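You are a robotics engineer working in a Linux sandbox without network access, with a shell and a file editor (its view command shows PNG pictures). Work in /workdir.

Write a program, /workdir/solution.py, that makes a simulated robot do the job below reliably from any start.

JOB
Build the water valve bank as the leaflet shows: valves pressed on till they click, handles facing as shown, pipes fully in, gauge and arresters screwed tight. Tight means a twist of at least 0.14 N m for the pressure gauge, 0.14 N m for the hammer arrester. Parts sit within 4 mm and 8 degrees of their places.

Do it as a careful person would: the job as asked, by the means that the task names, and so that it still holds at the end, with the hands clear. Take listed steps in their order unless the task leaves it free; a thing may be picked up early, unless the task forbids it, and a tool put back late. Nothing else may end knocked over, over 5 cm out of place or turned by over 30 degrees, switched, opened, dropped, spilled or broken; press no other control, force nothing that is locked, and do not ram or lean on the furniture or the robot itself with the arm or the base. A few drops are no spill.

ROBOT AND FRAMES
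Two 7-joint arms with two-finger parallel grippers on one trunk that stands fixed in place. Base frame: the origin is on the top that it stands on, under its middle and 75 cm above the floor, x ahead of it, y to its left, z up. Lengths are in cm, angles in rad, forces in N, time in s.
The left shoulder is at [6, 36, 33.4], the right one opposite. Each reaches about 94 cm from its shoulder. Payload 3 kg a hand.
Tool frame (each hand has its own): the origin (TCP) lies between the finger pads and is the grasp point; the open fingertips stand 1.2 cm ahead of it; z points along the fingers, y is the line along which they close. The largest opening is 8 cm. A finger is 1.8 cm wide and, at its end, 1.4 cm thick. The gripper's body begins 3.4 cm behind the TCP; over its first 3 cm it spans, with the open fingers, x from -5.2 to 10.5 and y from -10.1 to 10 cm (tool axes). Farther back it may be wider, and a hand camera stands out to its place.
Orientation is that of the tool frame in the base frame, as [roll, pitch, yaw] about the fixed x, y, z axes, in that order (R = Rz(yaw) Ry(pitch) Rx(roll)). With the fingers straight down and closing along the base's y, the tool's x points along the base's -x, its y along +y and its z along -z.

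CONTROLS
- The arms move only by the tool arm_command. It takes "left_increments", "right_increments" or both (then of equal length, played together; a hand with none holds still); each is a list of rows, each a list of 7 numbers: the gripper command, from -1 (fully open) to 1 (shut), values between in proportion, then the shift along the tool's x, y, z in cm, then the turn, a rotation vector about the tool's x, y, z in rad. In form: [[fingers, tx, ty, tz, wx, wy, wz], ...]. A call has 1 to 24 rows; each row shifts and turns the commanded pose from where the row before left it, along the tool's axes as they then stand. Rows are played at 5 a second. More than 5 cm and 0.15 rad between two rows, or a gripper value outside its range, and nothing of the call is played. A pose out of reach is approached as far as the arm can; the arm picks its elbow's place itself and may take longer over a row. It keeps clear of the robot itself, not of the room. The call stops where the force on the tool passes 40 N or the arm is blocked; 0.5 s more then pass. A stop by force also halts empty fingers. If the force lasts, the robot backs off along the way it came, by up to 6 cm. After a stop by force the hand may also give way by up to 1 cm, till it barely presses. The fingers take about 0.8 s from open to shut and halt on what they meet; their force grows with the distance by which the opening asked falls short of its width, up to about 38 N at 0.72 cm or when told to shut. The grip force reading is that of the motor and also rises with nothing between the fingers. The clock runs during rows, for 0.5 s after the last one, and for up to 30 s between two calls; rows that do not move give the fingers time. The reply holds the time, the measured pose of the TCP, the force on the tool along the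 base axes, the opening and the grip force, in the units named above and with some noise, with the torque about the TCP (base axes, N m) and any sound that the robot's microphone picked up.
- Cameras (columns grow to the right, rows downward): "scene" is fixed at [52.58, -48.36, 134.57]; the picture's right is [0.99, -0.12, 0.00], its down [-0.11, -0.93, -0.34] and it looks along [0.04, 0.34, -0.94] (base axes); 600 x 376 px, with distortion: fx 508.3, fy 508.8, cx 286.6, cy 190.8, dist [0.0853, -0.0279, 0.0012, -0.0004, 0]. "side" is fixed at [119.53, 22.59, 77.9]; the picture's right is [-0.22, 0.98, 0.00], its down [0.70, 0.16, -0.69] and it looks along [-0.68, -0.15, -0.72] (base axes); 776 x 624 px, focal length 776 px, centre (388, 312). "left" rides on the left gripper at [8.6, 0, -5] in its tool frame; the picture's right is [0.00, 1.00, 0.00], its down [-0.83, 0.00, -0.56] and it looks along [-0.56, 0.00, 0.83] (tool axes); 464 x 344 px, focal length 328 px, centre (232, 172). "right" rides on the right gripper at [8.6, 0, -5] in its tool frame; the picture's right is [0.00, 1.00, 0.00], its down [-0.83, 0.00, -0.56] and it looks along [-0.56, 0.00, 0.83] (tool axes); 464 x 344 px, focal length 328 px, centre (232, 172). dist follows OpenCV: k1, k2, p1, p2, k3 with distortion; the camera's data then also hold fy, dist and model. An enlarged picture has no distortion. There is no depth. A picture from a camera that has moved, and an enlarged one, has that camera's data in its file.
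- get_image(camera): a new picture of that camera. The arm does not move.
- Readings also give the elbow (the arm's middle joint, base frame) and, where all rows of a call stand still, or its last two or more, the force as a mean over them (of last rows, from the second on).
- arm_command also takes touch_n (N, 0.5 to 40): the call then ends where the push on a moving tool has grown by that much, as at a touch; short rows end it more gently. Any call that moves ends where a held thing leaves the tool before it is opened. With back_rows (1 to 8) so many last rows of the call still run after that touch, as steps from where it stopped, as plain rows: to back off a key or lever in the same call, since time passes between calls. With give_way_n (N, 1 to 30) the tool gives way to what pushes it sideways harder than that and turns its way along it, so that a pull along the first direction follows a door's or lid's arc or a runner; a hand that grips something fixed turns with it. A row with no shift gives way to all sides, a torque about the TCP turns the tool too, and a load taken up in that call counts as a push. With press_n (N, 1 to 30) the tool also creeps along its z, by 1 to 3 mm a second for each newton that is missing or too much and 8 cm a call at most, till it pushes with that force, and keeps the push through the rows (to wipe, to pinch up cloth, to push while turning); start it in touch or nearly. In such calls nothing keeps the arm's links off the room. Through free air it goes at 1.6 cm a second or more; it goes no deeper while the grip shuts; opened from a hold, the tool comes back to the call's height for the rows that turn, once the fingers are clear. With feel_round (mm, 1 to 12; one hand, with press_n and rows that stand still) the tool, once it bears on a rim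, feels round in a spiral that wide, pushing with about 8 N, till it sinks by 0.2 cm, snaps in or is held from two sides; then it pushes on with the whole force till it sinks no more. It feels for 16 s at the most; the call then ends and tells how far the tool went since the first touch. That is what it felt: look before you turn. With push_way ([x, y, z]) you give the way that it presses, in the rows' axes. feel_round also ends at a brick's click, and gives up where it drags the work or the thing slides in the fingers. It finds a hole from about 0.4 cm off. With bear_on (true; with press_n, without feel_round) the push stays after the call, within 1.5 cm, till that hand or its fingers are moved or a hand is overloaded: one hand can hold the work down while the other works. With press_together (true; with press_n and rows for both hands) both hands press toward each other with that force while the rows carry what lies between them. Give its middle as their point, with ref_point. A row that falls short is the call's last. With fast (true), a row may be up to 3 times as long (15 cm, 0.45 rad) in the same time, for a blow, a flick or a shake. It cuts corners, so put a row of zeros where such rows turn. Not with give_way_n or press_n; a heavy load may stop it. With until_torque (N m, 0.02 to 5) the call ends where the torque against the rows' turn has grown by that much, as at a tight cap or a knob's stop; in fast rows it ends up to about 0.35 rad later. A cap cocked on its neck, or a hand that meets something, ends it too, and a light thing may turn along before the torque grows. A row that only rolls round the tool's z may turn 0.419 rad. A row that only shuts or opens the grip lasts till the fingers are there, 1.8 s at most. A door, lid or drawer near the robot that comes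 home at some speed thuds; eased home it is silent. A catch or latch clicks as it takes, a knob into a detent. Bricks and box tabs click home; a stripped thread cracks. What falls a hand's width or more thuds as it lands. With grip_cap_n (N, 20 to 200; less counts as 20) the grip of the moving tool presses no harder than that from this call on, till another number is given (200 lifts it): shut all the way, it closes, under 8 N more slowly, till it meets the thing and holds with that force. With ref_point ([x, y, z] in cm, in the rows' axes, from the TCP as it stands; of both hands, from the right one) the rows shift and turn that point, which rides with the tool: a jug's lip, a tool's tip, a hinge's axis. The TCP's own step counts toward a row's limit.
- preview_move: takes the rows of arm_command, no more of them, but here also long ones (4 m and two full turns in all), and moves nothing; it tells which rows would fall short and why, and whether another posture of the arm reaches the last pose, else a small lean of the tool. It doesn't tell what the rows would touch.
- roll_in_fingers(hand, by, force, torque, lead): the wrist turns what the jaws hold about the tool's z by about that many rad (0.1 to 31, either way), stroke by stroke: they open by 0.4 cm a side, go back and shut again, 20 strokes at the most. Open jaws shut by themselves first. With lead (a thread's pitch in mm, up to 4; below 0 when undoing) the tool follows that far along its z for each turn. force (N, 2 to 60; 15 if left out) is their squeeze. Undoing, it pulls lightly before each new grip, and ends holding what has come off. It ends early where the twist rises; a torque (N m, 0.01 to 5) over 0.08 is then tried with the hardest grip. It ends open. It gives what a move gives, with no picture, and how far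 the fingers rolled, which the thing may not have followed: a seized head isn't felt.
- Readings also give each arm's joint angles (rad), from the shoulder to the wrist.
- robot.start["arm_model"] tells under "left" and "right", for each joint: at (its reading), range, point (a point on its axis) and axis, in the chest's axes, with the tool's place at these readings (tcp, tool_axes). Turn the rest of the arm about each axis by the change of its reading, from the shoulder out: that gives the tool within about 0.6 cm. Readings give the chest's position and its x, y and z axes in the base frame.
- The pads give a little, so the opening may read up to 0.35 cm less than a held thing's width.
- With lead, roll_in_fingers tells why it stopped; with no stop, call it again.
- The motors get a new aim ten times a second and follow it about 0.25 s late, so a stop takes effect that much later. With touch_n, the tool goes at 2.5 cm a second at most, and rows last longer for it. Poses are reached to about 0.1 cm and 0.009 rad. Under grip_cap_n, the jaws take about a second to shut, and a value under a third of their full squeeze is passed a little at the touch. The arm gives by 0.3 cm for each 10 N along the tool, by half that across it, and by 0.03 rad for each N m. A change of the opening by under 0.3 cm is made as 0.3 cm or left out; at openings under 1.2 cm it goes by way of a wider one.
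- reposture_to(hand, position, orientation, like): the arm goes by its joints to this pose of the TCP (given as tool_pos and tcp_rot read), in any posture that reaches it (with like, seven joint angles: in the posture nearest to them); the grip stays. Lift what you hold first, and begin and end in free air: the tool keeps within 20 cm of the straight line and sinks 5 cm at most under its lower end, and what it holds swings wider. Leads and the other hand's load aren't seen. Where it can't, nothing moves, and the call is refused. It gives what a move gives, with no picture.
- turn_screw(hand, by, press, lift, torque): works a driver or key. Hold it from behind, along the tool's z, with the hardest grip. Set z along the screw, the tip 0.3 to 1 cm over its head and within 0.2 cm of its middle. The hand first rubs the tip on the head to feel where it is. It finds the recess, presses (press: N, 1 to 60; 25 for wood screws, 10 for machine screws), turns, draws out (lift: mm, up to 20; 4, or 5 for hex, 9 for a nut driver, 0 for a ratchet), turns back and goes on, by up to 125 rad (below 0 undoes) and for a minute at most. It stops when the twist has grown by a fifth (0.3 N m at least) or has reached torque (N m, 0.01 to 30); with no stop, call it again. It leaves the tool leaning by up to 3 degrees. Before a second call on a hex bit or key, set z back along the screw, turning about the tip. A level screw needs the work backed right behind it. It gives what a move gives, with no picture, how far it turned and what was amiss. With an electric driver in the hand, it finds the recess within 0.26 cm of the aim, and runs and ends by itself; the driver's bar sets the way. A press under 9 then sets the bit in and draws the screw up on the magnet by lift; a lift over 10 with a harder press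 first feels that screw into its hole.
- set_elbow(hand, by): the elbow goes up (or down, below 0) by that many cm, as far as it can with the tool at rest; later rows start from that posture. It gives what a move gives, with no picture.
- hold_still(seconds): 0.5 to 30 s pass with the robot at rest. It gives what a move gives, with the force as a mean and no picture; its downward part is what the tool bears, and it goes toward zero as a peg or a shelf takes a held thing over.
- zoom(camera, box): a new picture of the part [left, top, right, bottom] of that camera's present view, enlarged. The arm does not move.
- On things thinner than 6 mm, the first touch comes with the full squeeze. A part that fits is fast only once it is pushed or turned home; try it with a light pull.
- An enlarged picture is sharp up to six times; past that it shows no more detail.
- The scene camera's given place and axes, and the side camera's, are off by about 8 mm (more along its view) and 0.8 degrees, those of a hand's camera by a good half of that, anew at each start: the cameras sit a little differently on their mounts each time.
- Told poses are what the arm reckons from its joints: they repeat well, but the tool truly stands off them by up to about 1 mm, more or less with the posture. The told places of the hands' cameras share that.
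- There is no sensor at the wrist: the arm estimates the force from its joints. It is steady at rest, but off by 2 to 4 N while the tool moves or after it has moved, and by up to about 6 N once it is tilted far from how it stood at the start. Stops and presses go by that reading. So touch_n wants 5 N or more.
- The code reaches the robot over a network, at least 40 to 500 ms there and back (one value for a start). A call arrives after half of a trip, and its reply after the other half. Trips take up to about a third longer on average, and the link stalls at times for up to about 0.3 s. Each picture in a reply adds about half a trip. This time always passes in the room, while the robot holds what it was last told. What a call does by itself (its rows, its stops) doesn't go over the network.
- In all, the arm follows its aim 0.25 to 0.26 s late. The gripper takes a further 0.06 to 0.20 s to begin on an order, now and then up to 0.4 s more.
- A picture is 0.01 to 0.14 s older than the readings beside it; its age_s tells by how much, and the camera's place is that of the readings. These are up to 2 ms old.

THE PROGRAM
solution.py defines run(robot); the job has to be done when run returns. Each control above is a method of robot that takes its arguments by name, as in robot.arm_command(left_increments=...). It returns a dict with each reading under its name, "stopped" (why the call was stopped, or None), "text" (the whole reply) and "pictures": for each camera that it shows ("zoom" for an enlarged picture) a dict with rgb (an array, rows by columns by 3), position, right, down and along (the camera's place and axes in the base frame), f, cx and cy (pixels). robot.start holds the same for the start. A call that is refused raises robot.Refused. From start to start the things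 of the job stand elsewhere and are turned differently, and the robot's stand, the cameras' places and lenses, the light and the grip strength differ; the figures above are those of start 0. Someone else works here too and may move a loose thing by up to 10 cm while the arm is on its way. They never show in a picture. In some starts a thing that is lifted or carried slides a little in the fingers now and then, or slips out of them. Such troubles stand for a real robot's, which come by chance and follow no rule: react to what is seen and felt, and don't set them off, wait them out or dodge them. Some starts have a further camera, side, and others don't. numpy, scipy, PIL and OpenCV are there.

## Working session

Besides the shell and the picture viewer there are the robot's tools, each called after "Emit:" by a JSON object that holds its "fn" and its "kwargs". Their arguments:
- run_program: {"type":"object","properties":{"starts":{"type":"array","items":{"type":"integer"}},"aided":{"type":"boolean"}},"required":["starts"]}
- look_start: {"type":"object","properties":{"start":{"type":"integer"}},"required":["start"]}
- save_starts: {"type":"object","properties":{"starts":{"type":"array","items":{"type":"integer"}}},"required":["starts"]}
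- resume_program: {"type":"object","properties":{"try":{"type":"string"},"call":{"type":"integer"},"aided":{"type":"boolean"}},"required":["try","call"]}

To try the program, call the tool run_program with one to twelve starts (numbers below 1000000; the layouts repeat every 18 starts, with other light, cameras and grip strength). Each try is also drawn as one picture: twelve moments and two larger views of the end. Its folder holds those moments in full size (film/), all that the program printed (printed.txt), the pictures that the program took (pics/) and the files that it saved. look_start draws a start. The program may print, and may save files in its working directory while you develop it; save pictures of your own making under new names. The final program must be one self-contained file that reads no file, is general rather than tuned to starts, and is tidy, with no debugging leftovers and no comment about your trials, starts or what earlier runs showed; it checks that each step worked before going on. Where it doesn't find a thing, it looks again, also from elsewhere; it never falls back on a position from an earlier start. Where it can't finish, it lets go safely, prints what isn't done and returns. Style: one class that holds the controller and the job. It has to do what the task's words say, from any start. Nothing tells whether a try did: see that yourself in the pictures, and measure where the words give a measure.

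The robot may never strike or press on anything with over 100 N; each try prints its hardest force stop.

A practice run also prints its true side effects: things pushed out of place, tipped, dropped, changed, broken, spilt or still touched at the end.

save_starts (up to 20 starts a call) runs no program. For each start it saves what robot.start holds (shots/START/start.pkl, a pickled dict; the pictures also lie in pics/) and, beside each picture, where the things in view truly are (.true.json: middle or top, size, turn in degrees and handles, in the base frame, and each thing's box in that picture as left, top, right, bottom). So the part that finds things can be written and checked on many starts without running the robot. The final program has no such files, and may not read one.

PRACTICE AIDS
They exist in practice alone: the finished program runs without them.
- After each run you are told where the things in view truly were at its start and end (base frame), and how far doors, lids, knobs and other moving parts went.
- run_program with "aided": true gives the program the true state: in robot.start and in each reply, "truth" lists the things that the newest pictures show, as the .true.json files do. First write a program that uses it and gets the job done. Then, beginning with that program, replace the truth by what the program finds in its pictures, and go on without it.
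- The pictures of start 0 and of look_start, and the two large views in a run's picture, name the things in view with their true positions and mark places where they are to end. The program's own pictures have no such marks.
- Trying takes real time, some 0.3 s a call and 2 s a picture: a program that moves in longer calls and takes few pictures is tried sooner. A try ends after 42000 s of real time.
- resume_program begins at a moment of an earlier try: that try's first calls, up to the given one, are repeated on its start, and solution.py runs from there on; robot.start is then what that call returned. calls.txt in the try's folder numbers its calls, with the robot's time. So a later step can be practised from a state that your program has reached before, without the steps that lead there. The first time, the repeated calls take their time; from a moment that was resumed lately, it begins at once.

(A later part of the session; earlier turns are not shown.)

View /workdir/tmp/m.png

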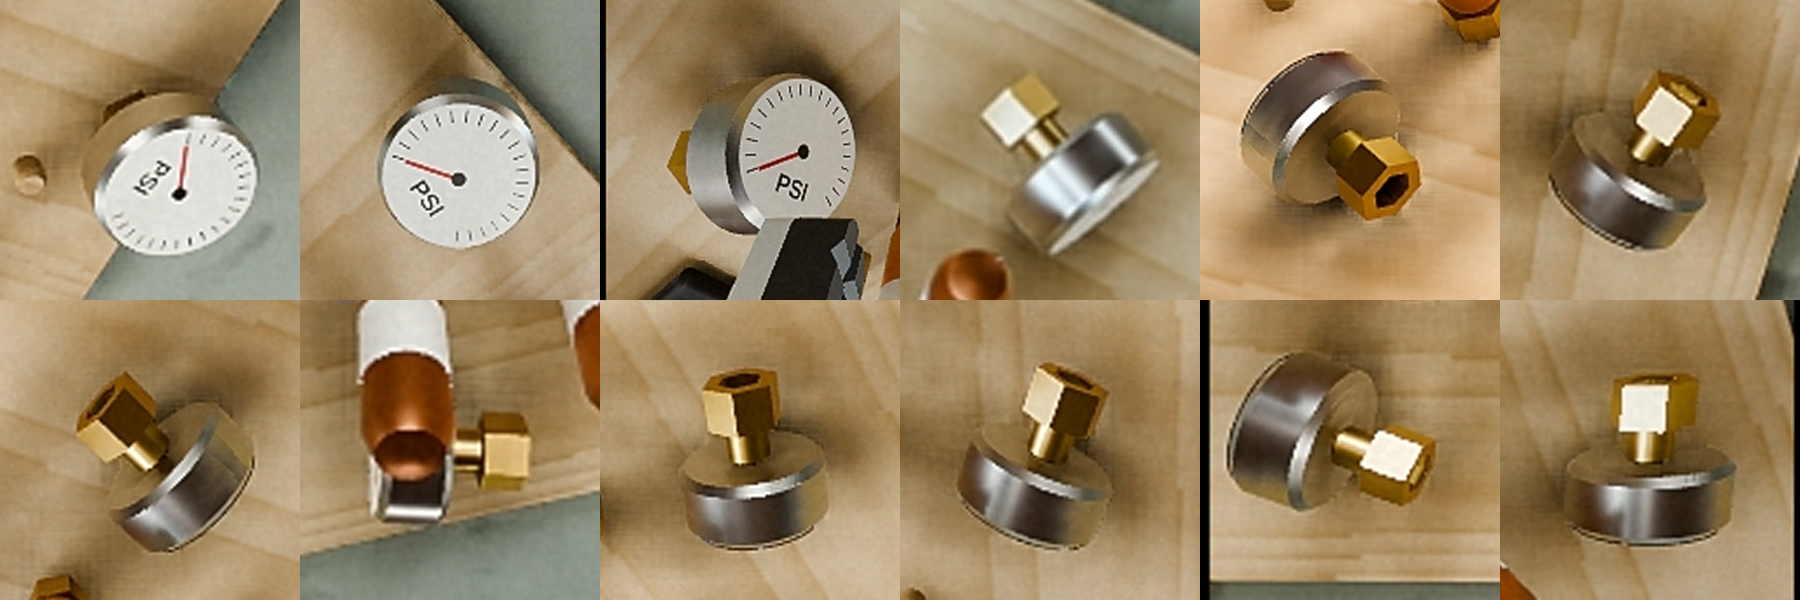

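```bash
cd /workdir && wc -l src/*.py dev/*.py && cat mk.sh && cat src/00_head.py src/10_geometry.py src/20_models.py
```

```text
    16 src/00_head.py
   180 src/10_geometry.py
   159 src/20_models.py
   244 src/30_vision.py
   200 src/35_search.py
   113 src/40_arm.py
   190 src/50_control.py
   149 src/60_looking.py
   192 src/70_handling.py
   142 src/80_joining.py
    71 dev/base.py
    52 dev/dimfit.py
    15 dev/e1.py
    19 dev/e2.py
    21 dev/e3.py
    24 dev/e4.py
    19 dev/e5.py
    12 dev/e6.py
    37 dev/e7.py
    41 dev/g1.py
    68 dev/log.py
    17 dev/off.py
    17 dev/truth.py
    46 dev/vis.py
  2044 total
#!/bin/bash
cd /workdir; cat src/*.py "$@" > solution.py; python3 -c "import time; t=time.time(); import solution; print('import ok',round(time.time()-t,1))"
"""Builds the water valve bank with two arms, in the order of its leaflet.

Everything is found by matching shape models to the pictures. The hand cameras are calibrated on
the manifold, lying parts are stood up by passing them from hand to hand, and every joint is
checked by feel and by sight before the next one is begun. Lengths are in cm, angles in rad.
"""
import itertools
import math
from collections import namedtuple
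from types import SimpleNamespace

import cv2
import numpy as np
from scipy.spatial import ConvexHull
from scipy.spatial.transform import Rotation

# ---------------------------------------------------------------- poses

X, Y, Z = np.eye(3)


def unit(v):
    v = np.asarray(v, float)
    return v / max(np.linalg.norm(v), 1e-12)


def rot(vector):
    return cv2.Rodrigues(np.array(vector, float))[0]


def rotvec(matrix):
    return Rotation.from_matrix(matrix[..., :3, :3]).as_rotvec()


def frame(place=(0, 0, 0), axes=None):
    pose = np.eye(4)
    pose[:3, 3] = place
    if axes is not None:
        pose[:3, :3] = axes
    return pose


def turned(vector):
    return frame(axes=rot(vector))


def raised(pose, height):
    return frame(height * Z) @ pose


def backed(pose, distance):
    return pose @ frame(-distance * Z)


def inverse(pose):
    return frame(-pose[:3, 3] @ pose[:3, :3], pose[:3, :3].T)


def apply(pose, points):
    """The points carried by one pose, or by each of a stack of poses."""
    shift = pose[:3, 3] if pose.ndim == 2 else pose[:, None, :3, 3]
    return np.asarray(points, float) @ np.swapaxes(pose[..., :3, :3], -1, -2) + shift


def nudged(pose, step):
    """The pose after a small shift and turn along its own axes."""
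    return pose @ frame(step[:3], rot(step[3:]))


def axes_from(z, x):
    z = unit(z)
    x = unit(x - z * (z @ x))
    return np.column_stack([x, np.cross(z, x), z])


def heading(angle):
    return np.array([math.cos(angle), math.sin(angle), 0.0])


def angle_between(a, b):
    return math.acos(float(np.clip(unit(a) @ unit(b), -1, 1)))


def gap(a, b):
    """Distance and angle between two poses."""
    return np.linalg.norm(a[:3, 3] - b[:3, 3]), np.linalg.norm(rotvec(a[:3, :3].T @ b[:3, :3]))


def between(a, b, share):
    turn = rotvec(a[:3, :3].T @ b[:3, :3])
    return frame(a[:3, 3] + share * (b[:3, 3] - a[:3, 3]), a[:3, :3] @ rot(share * turn))


def around(count):
    return np.arange(count) * 2 * math.pi / count


# ---------------------------------------------------------------- shapes, made of convex solids

NOTHING, BLUE, RED, DARK, WHITE, BRASS, COPPER, WOOD, PLAIN = range(9)
Solid = namedtuple("Solid", "tone corners normals offsets middle radius")
Skin = namedtuple("Skin", "points normals tones")


def body(shape, pose=None, **more):
    return SimpleNamespace(shape=shape, pose=np.eye(4) if pose is None else pose, **more)


def without(things, *left_out):
    return [thing for thing in things if not any(thing is other for other in left_out)]


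def solid(tone, points):
    hull = ConvexHull(points)
    planes = np.unique(hull.equations.round(5), axis=0)
    corners = np.asarray(points, float)[hull.vertices]
    middle = (corners.min(0) + corners.max(0)) / 2
    return Solid(tone, corners, planes[:, :3], -planes[:, 3], middle,
                 np.linalg.norm(corners - middle, axis=1).max())


def moved(shape, pose):
    return [solid(piece.tone, apply(pose, piece.corners)) for piece in shape]


def block(tone, xs, ys, zs, bevel=0.0):
    low, high = np.array([xs, ys, zs], float).T
    signs = np.array(list(itertools.product((-1, 1), repeat=3)))
    insets = bevel * np.array([[0, 1, 1], [1, 0, 1], [1, 1, 0], [.3, .3, 1], [.3, 1, .3], [1, .3, .3]])
    return solid(tone, np.vstack([(low + high) / 2 + signs * ((high - low) / 2 - i) for i in insets]))


def loft(*levels):
    """A plain solid through rectangles, each given as (z, xs, ys)."""
    return solid(PLAIN, [(x, y, z) for z, xs, ys in levels for x in xs for y in ys])


def lathe(tone, profile, at=(0, 0, 0), axis=Z, sides=24, phase=0.0):
    """A convex solid of revolution; the profile lists (height, radius)."""
    angles = phase + around(sides)
    grow = 1.0 if sides == 6 else 2 / (1 + math.cos(math.pi / sides))
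    points = np.vstack([np.column_stack([r * grow * np.cos(angles), r * grow * np.sin(angles),
                                         np.full(sides, h)]) for h, r in profile])
    return solid(tone, apply(frame(at, axes_from(axis, Y if abs(axis[0]) > 0.9 else X)), points))


def rod(tone, low, high, radius, **where):
    return lathe(tone, [(low, radius), (high, radius)], **where)


def capsule(radius, *centres):
    ways = [unit(way) for way in itertools.product((-1, 0, 1), repeat=3) if any(way)]
    return solid(PLAIN, [centre + radius * way for centre in centres for way in ways])


def corners_of(shape):
    return np.vstack([piece.corners for piece in shape])


def outside(piece, points):
    """How far at least each point is from the solid; negative inside it."""
    return (points @ piece.normals.T - piece.offsets).max(-1)


def skin(shape, spacing):
    """Evenly spread points on the outer surface of a shape."""
    found = []
    for piece in shape:
        hull = ConvexHull(piece.corners)
        points, normals = [], []
        for triangle, plane in zip(piece.corners[hull.simplices], hull.equations):
            count = math.ceil(np.linalg.norm(triangle - np.roll(triangle, 1, 0), axis=1).max() / spacing)
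            i, j = np.triu_indices(count + 1)
            points.append(np.column_stack([i, j - i, count - j]) @ triangle / count)
            normals.append(np.tile(plane[:3], (len(i), 1)))
        points, normals = np.vstack(points), np.vstack(normals)
        keep = np.unique(np.round(points / spacing + normals), axis=0, return_index=True)[1]
        for other in without(shape, piece):
            keep = keep[outside(other, points[keep] + 0.01 * normals[keep]) > 0]
        found.append((points[keep], normals[keep], np.full(len(keep), piece.tone)))
    return Skin(*map(np.concatenate, zip(*found)))


def clearance(points, bodies, enough):
    """The least distance from the points to the bodies, as far as it is under `enough`."""
    least = enough
    for thing in (thing for thing in bodies if thing.shape):
        local, corners = apply(inverse(thing.pose), points), corners_of(thing.shape)
        local = local[((local > corners.min(0) - least) & (local < corners.max(0) + least)).all(1)]
        for piece in thing.shape if len(local) else ():
            near = local[((local - piece.middle) ** 2).sum(1) < (piece.radius + max(least, 0)) ** 2]
            if len(near):
                least = min(least, outside(piece, near).min())
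    return least


# ---------------------------------------------------------------- the kit
# The manifold's frame: x along the bars toward the end studs, y from COLD to HOT, z up from the table.

BOARD_TOP, PLATE_TOP, SEAT_HEIGHT, PIPE_HEIGHT = 0.9, 2.17, 6.5, 10.2
BARS = {RED: 4.65, BLUE: -4.65}
PORTS = {RED: (-13.55, -8.03, -2.5), BLUE: (-13.55, -8.03, -2.5, 3.02)}
GAUGE_STUD, END_STUD = 5.25, 13.3


def manifold_shape():
    shape = [block(DARK, (-17.25, 17.25), (-8.5, 8.5), (BOARD_TOP, PLATE_TOP), 0.2)]
    for tone, y in BARS.items():
        bar = dict(at=(0, y, 4.25), axis=X)
        shape += [block(tone, (-2.55, 2.55), (y - 3.68, y - 2.2), (2.0, PLATE_TOP + 0.02)),
                  rod(COPPER, -15.8, 15.76, 1.38, **bar), rod(BRASS, -16.92, -15.8, 1.68, sides=6, **bar)]
        for x in (-10.79, 9.27):
            shape += [block(tone, (x - 0.72, x + 0.72), (y - 1.92, y + 1.92), (1.8, 4.53), 0.15),
                      rod(tone, x - 0.67, x + 0.67, 1.5, **bar)]
        for x in PORTS[tone]:
            shape += [rod(COPPER, 4.25, SEAT_HEIGHT, 1.14, at=(x, y, 0)),
                      lathe(COPPER, [(SEAT_HEIGHT, 0.74), (8.33, 0.74), (8.68, 0.6)], at=(x, y, 0))]
        for x in (END_STUD, GAUGE_STUD) if tone == RED else (END_STUD,):
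            shape += [rod(BRASS, 5.1, SEAT_HEIGHT, 1.18, at=(x, y, 0), sides=6, phase=math.pi / 6),
                      rod(BRASS, SEAT_HEIGHT, 7.68, 0.54, at=(x, y, 0))]
    return shape


def rack_shape():
    pegs = [*itertools.product((-22.5, -29.25, -36.05), (-6.72, 1.32)), (-26.2, 9.05),
            (35.1, 4.8), (22.3, 3.45), (27.9, 3.45)]
    collars = [*itertools.product((22.5, 27.5, 32.5), (-8.25, -2.87)), (37.2, -5.6)]
    return ([rod(WOOD, BOARD_TOP, 2.55, 0.68, at=(x, y, 0), sides=12) for x, y in pegs]
            + [rod(WOOD, BOARD_TOP, 2.9, 1.4, at=(x, y, 0), sides=12) for x, y in collars])


def valve_shape(tone):
    return [rod(BRASS, 0, 6, 1.38), rod(tone, 0.18, 0.69, 1.41), rod(tone, 5.31, 5.82, 1.41),
            rod(BRASS, 1.2, 2.0, 0.48, at=3 * Z, axis=X, sides=12),
            block(tone, (1.94, 2.8), (-0.53, 0.53), (1.22, 4.78), 0.22)]


def pipe_shape(tone):
    return [rod(tone, 0, 10, 0.75), rod(DARK, -0.01, 10.01, 0.44, sides=16)]


def gauge_shape():
    return [rod(WHITE, 4.7, 4.8, 2.3, sides=32), rod(PLAIN, 2.5, 4.75, 2.5, sides=32),
            rod(PLAIN, 1.6, 2.5, 0.7), rod(PLAIN, 0, 1.6, 1.17)]


def arrester_shape():
    return [rod(WHITE, 4.49, 7.02, 1.22), rod(PLAIN, 0, 1.32, 1.14),
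            lathe(COPPER, [(1.32, 0.8), (2.46, 1.2), (8.8, 1.2), (9.5, 0.8), (9.65, 0.4)])]


Rest = namedtuple("Rest", "pose headings usual")


def resting(shape, turns, headings, usual):
    """How the shape, turned in that order, rests on the level z = 0; and how many headings to try."""
    pose = np.eye(4)
    for turn in turns:
        pose = turned(turn) @ pose
    return Rest(raised(pose, -apply(pose, corners_of(shape))[:, 2].min()), headings, usual)


def pattern(name, shape, anchors, rests, **more):
    """What it takes to find a shape in a picture; `anchors` numbers the solids whose tone gives it away."""
    size = np.ptp(corners_of(shape), axis=0).max()
    return SimpleNamespace(name=name, shape=shape, skin=skin(shape, max(0.45, size / 35)), rests=rests,
                           key=shape[anchors[0]].tone, anchors=[shape[k].middle for k in anchors], **more)


QUARTER = math.pi / 2
MOUNT, PASS, SHIFT = range(3)
Grasp = namedtuple("Grasp", "pose width use cost")


def grasps(use, width, heights, spins, pitches=around(24), depths=(0, 0.35, 0.7), offset=0.0):
    """Tool poses in a part's frame: closing across its axis, pitched away from it, stopping short by a depth.

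    They serve to MOUNT the part, to PASS it to the other hand, or just to SHIFT it to a better place.
    """
    return [Grasp(frame(height * Z + math.copysign(offset, math.cos(spin)) * heading(spin), rot((spin - QUARTER) * Z))
                  @ backed(turned((math.pi + pitch) * Y), depth), width, use, 2 * use + depth + 0.3 * k)
            for (k, height), spin, pitch, depth in itertools.product(enumerate(heights), spins, pitches, depths)]


def passing(width, heights, spins, **more):
    """Grasps that leave the part's top to the other hand, with the camera on the far side."""
    return [grasp for grasp in grasps(PASS, width, heights, spins, around(24)[4:21], **more) if grasp.pose[2, 0] < 0.01]


def round_grasps(width, top, low, low_width):
    return (grasps(MOUNT, width, [top], around(24), [0], (0, 0.5)) + passing(low_width, [low], around(24))
            + grasps(SHIFT, width, [top], around(24), [-0.17, -0.1, 0.1, 0.17, *around(24)], (0, 0.5)))


def valve_grasps():
    def sides(spin, *offsets):
        return [spin + half + sign * offset for half in (0, math.pi) for offset in offsets for sign in (-1, 1)]

    beside = sides(QUARTER, 0.1, 0.3, 0.5)
    by_ends = [Grasp(frame(3 * Z, axes_from(heading(angle), heading(angle - side * QUARTER))) @ frame(-depth * Z),
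                     6.0, SHIFT, 4 + depth) for angle in around(24) for side in (-1, 1) for depth in (0, 0.35)]
    handle_in_view = [grasp._replace(cost=0.5 * (grasp.pose[0, 0] < 0))
                      for grasp in grasps(MOUNT, 2.7, [5.4], beside, [0], [0])]
    return (handle_in_view + by_ends + grasps(SHIFT, 2.7, [5.0], beside, depths=[0])
            + passing(4.15, (2.0, 2.5, 3.0), [0, math.pi] + sides(0, 0.3), depths=(0, 0.3), offset=0.7)
            + passing(2.7, (2.0, 2.5, 3.0), sides(QUARTER, 0.1, 0.35, 0.6, 0.85)))


def part(name, shape, anchors, rests, holds, entry, threaded=False, handle=False):
    """A kind of part; `entry` is how high above its seat it stands when it only just meets its mate."""
    length = corners_of(shape)[:, 2].max()
    flips = [np.eye(4)] if threaded else [np.eye(4), frame(length * Z, rot(math.pi * X))]
    return pattern(name, shape, anchors, [resting(shape, *rest) for rest in rests], middle=length / 2 * Z,
                   core=np.linspace(0.15, 0.85, 6)[:, None] * length * Z, length=length, flips=flips,
                   grasps=holds, entry=entry, threaded=threaded, handle=handle)


COLOUR_NAMES = {RED: "red", BLUE: "blue"}
VALVES = {tone: part(f"{colour} valve", valve_shape(tone), (4, 1), [((), 18, True), ((QUARTER * X, 0.3 * Y), 24, True)],
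                     valve_grasps(), 2.18, handle=True) for tone, colour in COLOUR_NAMES.items()}
PIPES = {tone: part(f"{colour} pipe", pipe_shape(tone), (0,), [((), 1, True), ((QUARTER * X,), 48, False)],
                    round_grasps(1.5, 8.3, 4.5, 1.5), 2.3) for tone, colour in COLOUR_NAMES.items()}
GAUGE = part("gauge", gauge_shape(), (0,), [((), 1, True), ((1.15 * X,), 18, False)],
             round_grasps(5.0, 3.8, 0.7, 2.2), 1.18, threaded=True)
ARRESTER = part("arrester", arrester_shape(), (0,), [((), 1, True), ((QUARTER * X,), 36, False)],
                round_grasps(2.4, 8.0, 4.2, 2.4), 1.18, threaded=True)
KINDS = [GAUGE, ARRESTER, *VALVES.values(), *PIPES.values()]

Seat = namedtuple("Seat", "name kind pose")


def leaflet_steps():
    """Every part's place on the manifold, in the leaflet's order. All handles point to the COLD side."""
    def seat(kind, where, x, tone, height=SEAT_HEIGHT):
        return Seat(f"{kind.name} {where}", kind, frame((x, BARS[tone], height), rot(-QUARTER * Z)))

    steps = [seat(GAUGE, "on the HOT bar", GAUGE_STUD, RED), seat(ARRESTER, "on the HOT bar", END_STUD, RED),
             seat(ARRESTER, "on the COLD bar", END_STUD, BLUE)]
    for kinds, height in ((VALVES, SEAT_HEIGHT), (PIPES, PIPE_HEIGHT)):
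        steps += [seat(kinds[tone], f"at port {k + 1}", x, tone, height)
                  for tone in (RED, BLUE) for k, x in enumerate(PORTS[tone])]
    return steps


STEPS = leaflet_steps()
BOARD = [block(WOOD, (-40, 40), (-11.5, 17.4), (0, BOARD_TOP))]
RACK = rack_shape()
MANIFOLD = pattern("manifold", manifold_shape(), (1,), [Rest(np.eye(4), 90, True)])
LEAFLET = [loft((0, (-21.5, 21.5), (0, 17)), (26, (-21.5, 21.5), (14.8, 17)), (28, (-20, 20), (16, 16.5)))]
BEHIND_BOARD = [loft((0, (-32, 24), (21.5, 45)), (28, (-32, 24), (35, 45)))]
TABLE = [block(PLAIN, (-60, 140), (-110, 110), (-5, 0))]


UNSEEN_TABLE = [block(PLAIN, (18, 110), (-45, 60), (0, 28))]
UNSEEN_PARTS = [block(PLAIN, (-45, 45), (-16, 20), (0, 11))]
```

```bash
cd /workdir && cat src/30_vision.py src/35_search.py
```

```text
# ---------------------------------------------------------------- pictures

TINTS = {BLUE: ((-168, -158, -135, -125), (0.23, 0.4)), RED: ((-14, -5, 12, 19), (0.18, 0.36)),
         COPPER: ((13, 19, 29, 34), (0.25, 0.45)), BRASS: ((30, 35, 50, 58), (0.5, 0.68))}
TRUST = {BLUE: 1.0, RED: 1.0, WHITE: 0.8, DARK: 0.5, BRASS: 0.4, COPPER: 0.4}


def view_of(picture, mount, screens=()):
    """A picture with its camera.

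    `mount` corrects the told place of the camera in all its pictures, `station` in this one alone.
    `screens` are bodies that may hide things.
    """
    rgb = np.asarray(picture["rgb"], np.float32)
    told = frame(picture["position"], axes_from(picture["along"], np.array(picture["right"], float)))
    return SimpleNamespace(rgb=rgb, size=np.array(rgb.shape[1::-1]), f=float(picture["f"]), told=told,
                           centre=np.array([picture["cx"], picture["cy"]]) - 0.5,
                           mount=mount, station=body([]), screens=list(screens))


def camera_pose(view):
    return view.told @ view.mount.pose @ view.station.pose


def project(view, points):
    local = apply(inverse(camera_pose(view)), points)
    return view.centre + view.f * local[..., :2] / np.maximum(local[..., 2:], 0.1)


def rays_of(view, pixels):
    """The camera's place, and the way from it through each pixel."""
    pose, flat = camera_pose(view), (np.asarray(pixels, float) - view.centre) / view.f
    return pose[:3, 3], np.concatenate([flat, np.ones_like(flat[..., :1])], -1) @ pose[:3, :3].T


def in_picture(view, pixels, border=0):
    return ((pixels >= border) & (pixels <= view.size - 1 - border)).all(-1)


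def sampled(image, pixels):
    where = np.asarray(pixels, np.float32)
    return cv2.remap(image, where[..., 0], where[..., 1], cv2.INTER_LINEAR, borderMode=cv2.BORDER_REPLICATE)


def scale_at(view, point):
    """Pixels per cm."""
    return view.f / max(apply(inverse(camera_pose(view)), point)[2], 1.0)


def ramp(value, low, high):
    return np.clip((value - low) / (high - low), 0, 1)


def likeness(rgb, tone):
    """How much each colour looks like the tone, from 0 to about 1."""
    r, g, b = rgb[..., 0], rgb[..., 1], rgb[..., 2]
    top, least = np.maximum(np.maximum(r, g), b), np.minimum(np.minimum(r, g), b)
    vivid = (top - least) / (top + 12)
    if tone == DARK:
        return ramp(top, 125, 85) * ramp(np.abs(r - b), 34, 20)
    if tone == WHITE:
        greenish = np.maximum(g - (r + b) / 2, 0)
        return ramp(vivid, 0.26, 0.15) * (0.45 * ramp(top, 80, 130) + 0.75 * ramp(least - 4 * greenish, 120, 200))
    hue = np.degrees(np.arctan2(1.732 * (g - b), 2 * r - g - b))
    hues, vividness = TINTS[tone]
    if tone == BRASS:
        vivid = vivid + 0.03 * (hue - 37)
    return np.interp(hue, hues, (0, 1, 1, 0)).astype(np.float32) * ramp(vivid, *vividness) * ramp(top, 18, 42)


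def cast(view, bodies, pixels):
    """Depth, body number and tone that each pixel would show."""
    eye, rays = rays_of(view, np.reshape(pixels, (-1, 2)))
    lengths = np.linalg.norm(rays, axis=1)
    axis = unit((rays / lengths[:, None]).mean(0))
    spread = math.acos(min((rays @ axis / lengths).min(), 1))
    depth = np.full(len(rays), np.inf)
    owner, tone = np.full(len(rays), -1), np.zeros(len(rays), int)
    for number, thing in enumerate(bodies):
        start, centre, ways = apply(inverse(thing.pose), eye), axis @ thing.pose[:3, :3], rays @ thing.pose[:3, :3]
        for piece in thing.shape:
            toward = piece.middle - start
            distance = math.sqrt(toward @ toward)
            cone = math.asin(piece.radius / distance) if distance > piece.radius else math.pi
            if cone + spread < math.pi and centre @ toward < distance * math.cos(cone + spread):
                continue
            near = np.flatnonzero(ways @ toward >= distance * math.cos(cone) * lengths)
            slope = (piece.normals @ ways[near].T).astype(np.float32)
            slope[slope == 0] = 1e-9
            steps = (piece.offsets - piece.normals @ start).astype(np.float32)[:, None] / slope
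            enter = np.where(slope < 0, steps, -np.inf).max(0)
            hit = (enter < np.where(slope > 0, steps, np.inf).min(0)) & (enter > 0) & (enter < depth[near])
            near = near[hit]
            depth[near], owner[near], tone[near] = enter[hit], number, piece.tone
    return depth, owner, tone


def pixel_grid(view, thing, count):
    """About that many pixels, spread over the thing's part of the picture."""
    corners = project(view, apply(thing.pose, corners_of(thing.shape)))
    low, high = np.maximum(corners.min(0) - 4, 1), np.minimum(corners.max(0) + 4, view.size - 2)
    if (high - low).min() < 6:
        return None
    stride = max(math.sqrt((high - low).prod() / count), 1.0)
    return np.stack(np.meshgrid(*(np.arange(a, b, stride) for a, b in zip(low, high))), -1)


Edges = namedtuple("Edges", "points normals inner outer")


def expected_edges(view, thing, others):
    """Points on the visible borders between the thing's tones, and along its outline."""
    grid = pixel_grid(view, thing, 9000 if len(thing.shape) > 10 else 1500)
    if grid is None:
        return None
    bodies = [thing, *others, *view.screens]

    def labels(pixels):
        depth, owner, tone = cast(view, bodies, pixels)
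        return (owner * 16 + tone).reshape(pixels.shape[:-1]), depth.reshape(pixels.shape[:-1])

    label = labels(grid)[0]
    own = (label >= 0) & (label < 16)
    pairs = [(np.s_[:, :-1], np.s_[:, 1:]), (np.s_[:-1], np.s_[1:])]
    cuts = [(label[p] != label[q]) & (own[p] | own[q]) for p, q in pairs]
    a, b, first = (np.concatenate([source[pair[end]][cut] for pair, cut in zip(pairs, cuts)])
                   for source, end in ((grid, 0), (grid, 1), (label, 0)))
    if len(a) < 8:
        return None
    for _ in range(5):
        half = (a + b) / 2
        same = (labels(half)[0] == first)[:, None]
        a, b = np.where(same, half, a), np.where(same, b, half)
    (label_a, label_b), (depth_a, depth_b) = labels(np.stack([a, b]))
    swap = depth_b < depth_a
    inner, outer = np.where(swap, label_b, label_a), np.where(swap, label_a, label_b)
    spots = (a + b) / 2
    circle = np.column_stack([np.cos(around(12)), np.sin(around(12))])
    nearby = labels(spots[:, None] + 1.3 * circle)[0]
    inside = nearby == inner[:, None]
    normals = -(inside @ circle)
    crossing = (outer >= 16) & (np.maximum(depth_a, depth_b) < np.minimum(depth_a, depth_b) + 0.05)
    keep = ((inner >= 0) & (inner < 16) & ~crossing & (np.abs(inside.sum(1) - 6) <= 1)
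            & (inside | (nearby == outer[:, None])).all(1) & (np.linalg.norm(normals, axis=1) > 3))
    if keep.sum() < 6:
        return None
    eye, rays = rays_of(view, spots[keep])
    points = apply(inverse(thing.pose), eye + rays * np.minimum(depth_a, depth_b)[keep, None])
    return Edges(points, normals[keep] / np.linalg.norm(normals[keep], axis=1)[:, None],
                 inner[keep], np.where(outer[keep] < 0, NOTHING, outer[keep] % 16))


def measured_edges(view, thing, edges, span):
    """Where each expected edge is found along its normal, in pixels, and how clear it is."""
    spots = project(view, apply(thing.pose, edges.points))
    side = 3
    offsets = np.arange(-span - side - 1, span + side + 2)
    colours = sampled(view.rgb, spots[:, None] + offsets[:, None] * edges.normals[:, None])
    leaning, trust = np.zeros(colours.shape[:2]), np.zeros(len(spots))
    for tone, worth in TRUST.items():
        for tones, sign in ((edges.inner, 1), (edges.outer, -1)):
            rows = (tones == tone) & (edges.inner != edges.outer)
            if rows.any():
                leaning[rows] += sign * worth * likeness(colours[rows], tone)
                trust[rows] += worth
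    total = np.cumsum(leaning, 1)
    drop = (2 * total[:, side:-side] - total[:, :-2 * side] - total[:, 2 * side:]) / side
    places = offsets[side:-side] + 0.5
    best = np.argmax(drop * np.exp(-0.35 * (places / span) ** 2), 1)
    rows = np.arange(len(spots))
    clear = drop[rows, best] / np.maximum(trust, 0.1)
    window = colours[rows[:, None], best[:, None] + 1 + np.arange(2 * side)]
    contrast = window[:, 0] - window[:, -1]
    share = np.einsum("nkc,nc->nk", window - window[:, -1:], contrast) / ((contrast ** 2).sum(1)[:, None] + 1)
    found = places[best] + np.clip(np.clip(share, 0, 1).sum(1) - side, -1.5, 1.5)
    usable = in_picture(view, spots + found[:, None] * edges.normals, side)
    return found, np.minimum(trust, 1) * usable, ramp(clear, 0.25, 0.6)


def slopes(view, thing, edges):
    """Pixel motion along the edge normals for a nudge of the thing and for a nudge of the camera."""
    relative = inverse(camera_pose(view)) @ thing.pose
    local = apply(relative, edges.points)
    along = np.column_stack([edges.normals, -(edges.normals * local[:, :2]).sum(1) / local[:, 2]])
    along *= view.f / local[:, 2:]
    in_thing = along @ relative[:3, :3]
    return np.hstack([in_thing, np.cross(edges.points, in_thing)]), -np.hstack([along, np.cross(local, along)])


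def freedom(thing, shift, turn, axes=None, pivot=(0, 0, 0)):
    """Lets a fit move a body or camera from where it is: by about so much along and about the axes.

    The axes are the thing's own unless given; the turns are about the pivot, in its own frame.
    """
    to_axes = np.eye(3) if axes is None else axes[:3, :3].T @ thing.pose[:3, :3]
    motion = np.block([[to_axes, -to_axes @ np.cross(pivot, -np.eye(3))], [np.zeros((3, 3)), to_axes]])
    motion /= np.concatenate([np.broadcast_to(shift, 3), np.broadcast_to(turn, 3)])[:, None]
    return thing, thing.pose.copy(), motion.T @ motion


def fit(thing, views, others, free, spans=(0.8, 0.4, 0.2, 0.12)):
    """Moves whatever is free till the thing's edges lie on those in the pictures.

    Edges are sought within each of the spans in turn. Returns the share of them found in place.
    """
    slots = {id(item): np.s_[6 * k:6 * k + 6] for k, (item, _, _) in enumerate(free)}
    size, matched = 6 * len(free), 0.0
    for span in spans:
        sightings = [(view, edges) for view in views if (edges := expected_edges(view, thing, others))]
        if not sightings:
            return 0.0
        for _ in range(2):
            equations = []
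            for view, edges in sightings:
                scale = scale_at(view, apply(thing.pose, edges.points.mean(0)))
                reach = int(np.clip(span * scale, 2, 40))
                found, trust, clear = measured_edges(view, thing, edges, reach)
                rows = np.zeros((len(found), size))
                by_thing, by_camera = slopes(view, thing, edges)
                for item, slope in ((thing, by_thing), (view.mount, by_camera), (view.station, by_camera)):
                    if id(item) in slots:
                        rows[:, slots[id(item)]] = slope
                noise = 0.4 + 0.012 * scale + 0.12 * reach
                weights = trust * clear * min(1.0, 25 / max(trust @ clear, 1))
                equations.append((rows / noise, found / noise, weights, trust, clear > 0.3,
                                  np.full(len(found), (1.0 + 0.05 * scale) / noise)))
            rows, misses, weights, trust, seen, limits = map(np.concatenate, zip(*equations))
            prior, pull = np.zeros((size, size)), np.zeros(size)
            for item, pose, information in free:
                back, slot = inverse(item.pose) @ pose, slots[id(item)]
                prior[slot, slot] = information
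                pull[slot] = information @ np.concatenate([back[:3, 3], rotvec(back)])
            robust = weights
            for _ in range(5):
                step = np.linalg.solve(prior + (rows.T * robust) @ rows, pull + (rows.T * robust) @ misses)
                robust = weights / (1 + ((misses - rows @ step) / 1.5) ** 2)
            for item, _, _ in free:
                item.pose = nudged(item.pose, step[slots[id(item)]])
            matched = trust @ (seen & (np.abs(misses - rows @ step) < limits)) / max(trust.sum(), 50)
        if matched < 0.25:
            break
    return matched


def key_pixels(view, kind, spacing):
    """Pixels that show the kind's key tone, about `spacing` apart."""
    likely = cv2.GaussianBlur(likeness(view.rgb, kind.key), (0, 0), 0.7)
    peaks = cv2.dilate(likely, np.ones((spacing, spacing)))[::spacing, ::spacing]
    return np.argwhere(peaks > (0.65 if kind.key == WHITE else 0.5))[:, ::-1] * float(spacing)


def on_level(view, pixels, heights):
    eye, rays = rays_of(view, pixels)
    return eye + rays * ((heights - eye[2]) / np.minimum(rays[:, 2], -1e-3))[:, None]


def guesses(view, kind, rest, pixels, blur, bank=None):
    """Resting poses that put an anchor of the kind on one of the pixels, with their scores, best first.

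    A pose scores where the faces it turns to the camera show their tones, and loses where the key
    tone goes on past its outline. Without a bank, the ground is the table.
    """
    points, normals, tones = kind.skin
    shuffled = np.random.default_rng(0).permutation(len(points))
    groups = [(tone, TRUST[tone], shuffled[tones[shuffled] == tone][:90]) for tone in TRUST if tone in tones]
    maps = {tone: cv2.GaussianBlur(likeness(view.rgb, tone), (0, 0), blur) for tone, _, _ in groups}
    rim = shuffled[tones[shuffled] == kind.key]
    eye, total, found = camera_pose(view)[:3, 3], sum(worth for _, worth, _ in groups), []

    def shown(tone, places, weights):
        spots = project(view, places)
        values = np.where(in_picture(view, spots), sampled(maps[tone], spots), 0.3)
        return (values * weights).sum(1) / (weights.sum(1) + 0.5)

    for anchor in kind.anchors:
        heights = np.full(len(pixels), apply(rest.pose, anchor)[2])
        if bank is not None:
            heights += ground_under(bank, on_level(view, pixels, heights + BOARD_TOP))
        spots = on_level(view, pixels, heights)
        toward = (eye - spots) / np.linalg.norm(eye - spots, axis=1)[:, None]
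        for angle in around(rest.headings):
            axes = rot(angle * Z) @ rest.pose[:3, :3]
            offsets, ways = (points - anchor) @ axes.T, normals @ axes.T
            score = np.zeros(len(spots))
            for tone, worth, chosen in groups:
                chosen = chosen[(ways[chosen] @ toward.T).max(1) > 0.2]
                if len(chosen):
                    score += worth / total * shown(tone, spots[:, None] + offsets[chosen],
                                                   np.maximum(toward @ ways[chosen].T, 0))
            edge = rim[np.abs(ways[rim] @ toward.T).min(1) < 0.4][:40]
            if len(edge):
                score -= 0.6 * shown(kind.key, spots[:, None] + offsets[edge] + 0.6 * ways[edge],
                                     np.abs(toward @ ways[edge].T) < 0.4)
            found += [(score[k], frame(spots[k] - axes @ anchor, axes), pixels[k])
                      for k in np.argsort(-score)[:25 + 600 // rest.headings] if score[k] > 0.1]
    return sorted(found, key=lambda guess: -guess[0])


def ground_under(bank, points):
    """Height of the table, the board or the manifold's plate below each point."""
    local, heights = apply(inverse(bank.pose), points) * (1, 1, 0), np.zeros(len(points))
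    for piece, top in ((BOARD[0], BOARD_TOP), (MANIFOLD.shape[0], PLATE_TOP)):
        heights[outside(piece, local + piece.middle[2] * Z) < 0] = top
    return heights


def level_freedom(thing):
    return freedom(thing, (3, 3, 0.001), (1e-4, 1e-4, 0.1))


def part_freedom(thing, shift, turn, axes, pivot):
    """Like `freedom`, but a round part keeps its spin, which no picture shows."""
    _, pose, information = freedom(thing, shift, turn, axes, pivot)
    information[5, 5] += 0 if thing.kind.handle else 1e6
    return thing, pose, information


def copy_of(thing, turn=0.0):
    return body(thing.shape, thing.pose @ turned(turn * Z), kind=thing.kind)


def middle_of(thing):
    return apply(thing.pose, thing.kind.middle)


def upright(thing):
    return abs(thing.pose[2, 2]) > 0.9


def settle(thing, views, others, spans=(0.8, 0.4, 0.2, 0.12), height=0.25):
    """Fits a resting part to the views; it may be off sideways much more than in height or tilt."""
    tilt = 0.005 if upright(thing) else 0.25
    free = part_freedom(thing, (1.5, 1.5, height), (tilt, tilt, 0.4), np.eye(4), thing.kind.middle)
    return fit(thing, views, others, [free], spans)


def in_sight(view, thing, others):
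    """The share of the part's length that the view shows."""
    spots = project(view, apply(thing.pose, thing.kind.core))
    return (in_picture(view, spots, 6) & (cast(view, [thing, *others, *view.screens], spots)[1] == 0)).mean()


def overlaps(thing, others):
    return clearance(apply(thing.pose, thing.kind.core), others, 0.3) < 0.2


def unexplained(view, kind, pixels, known, margin):
    """Which of the pixels lie clear of the screens and of the kind's key tone on known things."""
    halo = margin * np.array([(0, 0), (1, 0), (-1, 0), (0, 1), (0, -1)])
    _, owner, tone = cast(view, view.screens + known, pixels[:, None] + halo)
    return ~((tone == kind.key) | ((tone == PLAIN) & (owner < len(view.screens)))).reshape(-1, 5).any(1)


def hints_in(view, kind, rest, bank, known, tries=5):
    """Likely parts of the kind, resting that way, that the view shows besides the known things."""
    scale = min(scale_at(view, on_level(view, view.size[None] / 2, np.zeros(1))[0]), 25)
    pixels = key_pixels(view, kind, max(2, round(0.45 * scale)))
    spots = apply(inverse(bank.pose), on_level(view, pixels, np.full(len(pixels), 2.0)))
    pixels = pixels[(np.abs(spots[:, :2] - (0, 8)) < (60, 32)).all(1)]
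    if len(pixels):
        pixels = pixels[unexplained(view, kind, pixels, known, 0.35 * scale)]
    tried, found = [], []
    for _, pose, pixel in guesses(view, kind, rest, pixels, max(0.7, 0.15 * scale), bank) if len(pixels) else ():
        ends, thing = apply(pose, [kind.middle, kind.anchors[0]]), body(kind.shape, pose, kind=kind)
        if len(tried) == tries + len(found):
            break
        if (any(np.abs(ends - other).max() < 1.3 and abs(pose[:3, 2] @ axis) > 0.9 for other, axis in tried)
                or cast(view, found, pixel)[1][0] >= 0 or clearance(apply(pose, kind.core), known, 0) < -0.4
                or in_sight(view, thing, known) < 0.45):
            continue
        tried.append((ends, pose[:3, 2]))
        thing.match = settle(thing, [view], known + found)
        if thing.match > 0.5 and not overlaps(thing, known + found):
            found.append(thing)
    return found


def confirmed(thing, views, others):
    """A copy of the part fitted to all views that show it; one view alone counts for less."""
    views = [view for view in views if in_sight(view, thing, others) > 0.45]
    height = 0.5 if len(views) > 1 else 0.25
    best = copy_of(thing)
    best.match = settle(best, views, others, height=height)
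    if thing.kind.handle and 0.4 < best.match < 0.85:
        rolled = [copy_of(best, roll) for roll in around(10)[1:]]
        trial = max(rolled, key=lambda other: settle(other, views, others, (0.6,), height))
        trial.match = settle(trial, views, others, height=height)
        best = max(best, trial, key=lambda other: other.match)
    best.match -= 0.12 * (len(views) < 2)
    return best


def new_parts(views, kinds, usual, bank, known):
    """Parts that the views agree on besides the known things, resting in their usual ways or not."""
    found, doubtful = [], []

    def weigh(hints, enough):
        for hint in sorted(hints, key=lambda thing: -thing.match):
            if hint.match > 0.45 and not overlaps(hint, found):
                thing = confirmed(hint, views, known + found)
                if not overlaps(thing, known + found):
                    (found if thing.match > enough else doubtful).append(thing)

    for view, kind in itertools.product(views, kinds):
        for rest in kind.rests[::-1]:
            if rest.usual == usual:
                weigh(hints_in(view, kind, rest, bank, known + found), 0.76)
    weigh(list(doubtful), 0.6)
    return sorted(found, key=lambda thing: -thing.match)


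def manifold_in(view):
    """The manifold's pose as the view shows it, or None."""
    scale = scale_at(view, on_level(view, view.size[None] / 2, np.zeros(1))[0])
    pixels = key_pixels(view, MANIFOLD, max(2, round(0.5 * scale)))[:6000]
    if not len(pixels):
        return None
    for _, pose, _ in guesses(view, MANIFOLD, MANIFOLD.rests[0], pixels, max(1.5, 0.4 * scale))[:3]:
        bank = body(MANIFOLD.shape, pose)
        match = fit(bank, [view], [], [level_freedom(bank), freedom(view.station, 0.9, 0.015)], (2, 1, 0.5))
        view.station.pose = np.eye(4)
        if match > 0.55:
            return bank.pose
    return None


def leaflet_in(view, bank):
    """The leaflet, sought behind the board as the outline with the whitest inside; and how clear it is."""
    along, up = np.linspace(-20, 20, 21), np.linspace(1, 30, 16)
    rim = [(x, height, 0, way) for x in along for height, way in ((0, 1), (31, -1))]
    rim = np.array(rim + [(side * 21.3, height, -side, 0) for height in up for side in (-1, 1)])
    sheet = np.array([X, (0, 0.5, 0.866)])
    white = cv2.GaussianBlur(likeness(view.rgb, WHITE), (0, 0), 1.0)
    best = (0.0, None)
    for angle, y in itertools.product(np.arange(-0.6, 0.6, 0.03), np.arange(18, 36, 0.6)):
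        poses = np.array([bank.pose @ frame((x, y, 0), rot(angle * Z)) for x in np.arange(-16, 16, 0.8)])
        inner, outer = (project(view, apply(poses, (rim[:, :2] + step * rim[:, 2:]) @ sheet)) for step in (0.6, -0.6))
        seen = in_picture(view, inner) & in_picture(view, outer)
        contrast = np.clip(sampled(white, inner) - sampled(white, outer), -0.1, 0.4) * np.minimum(sampled(white, inner), 1)
        scores = (contrast * seen).sum(1) / (seen.sum(1) + 15)
        best = max(best, (scores.max(), poses[scores.argmax()]), key=lambda guess: guess[0])
    return best
```

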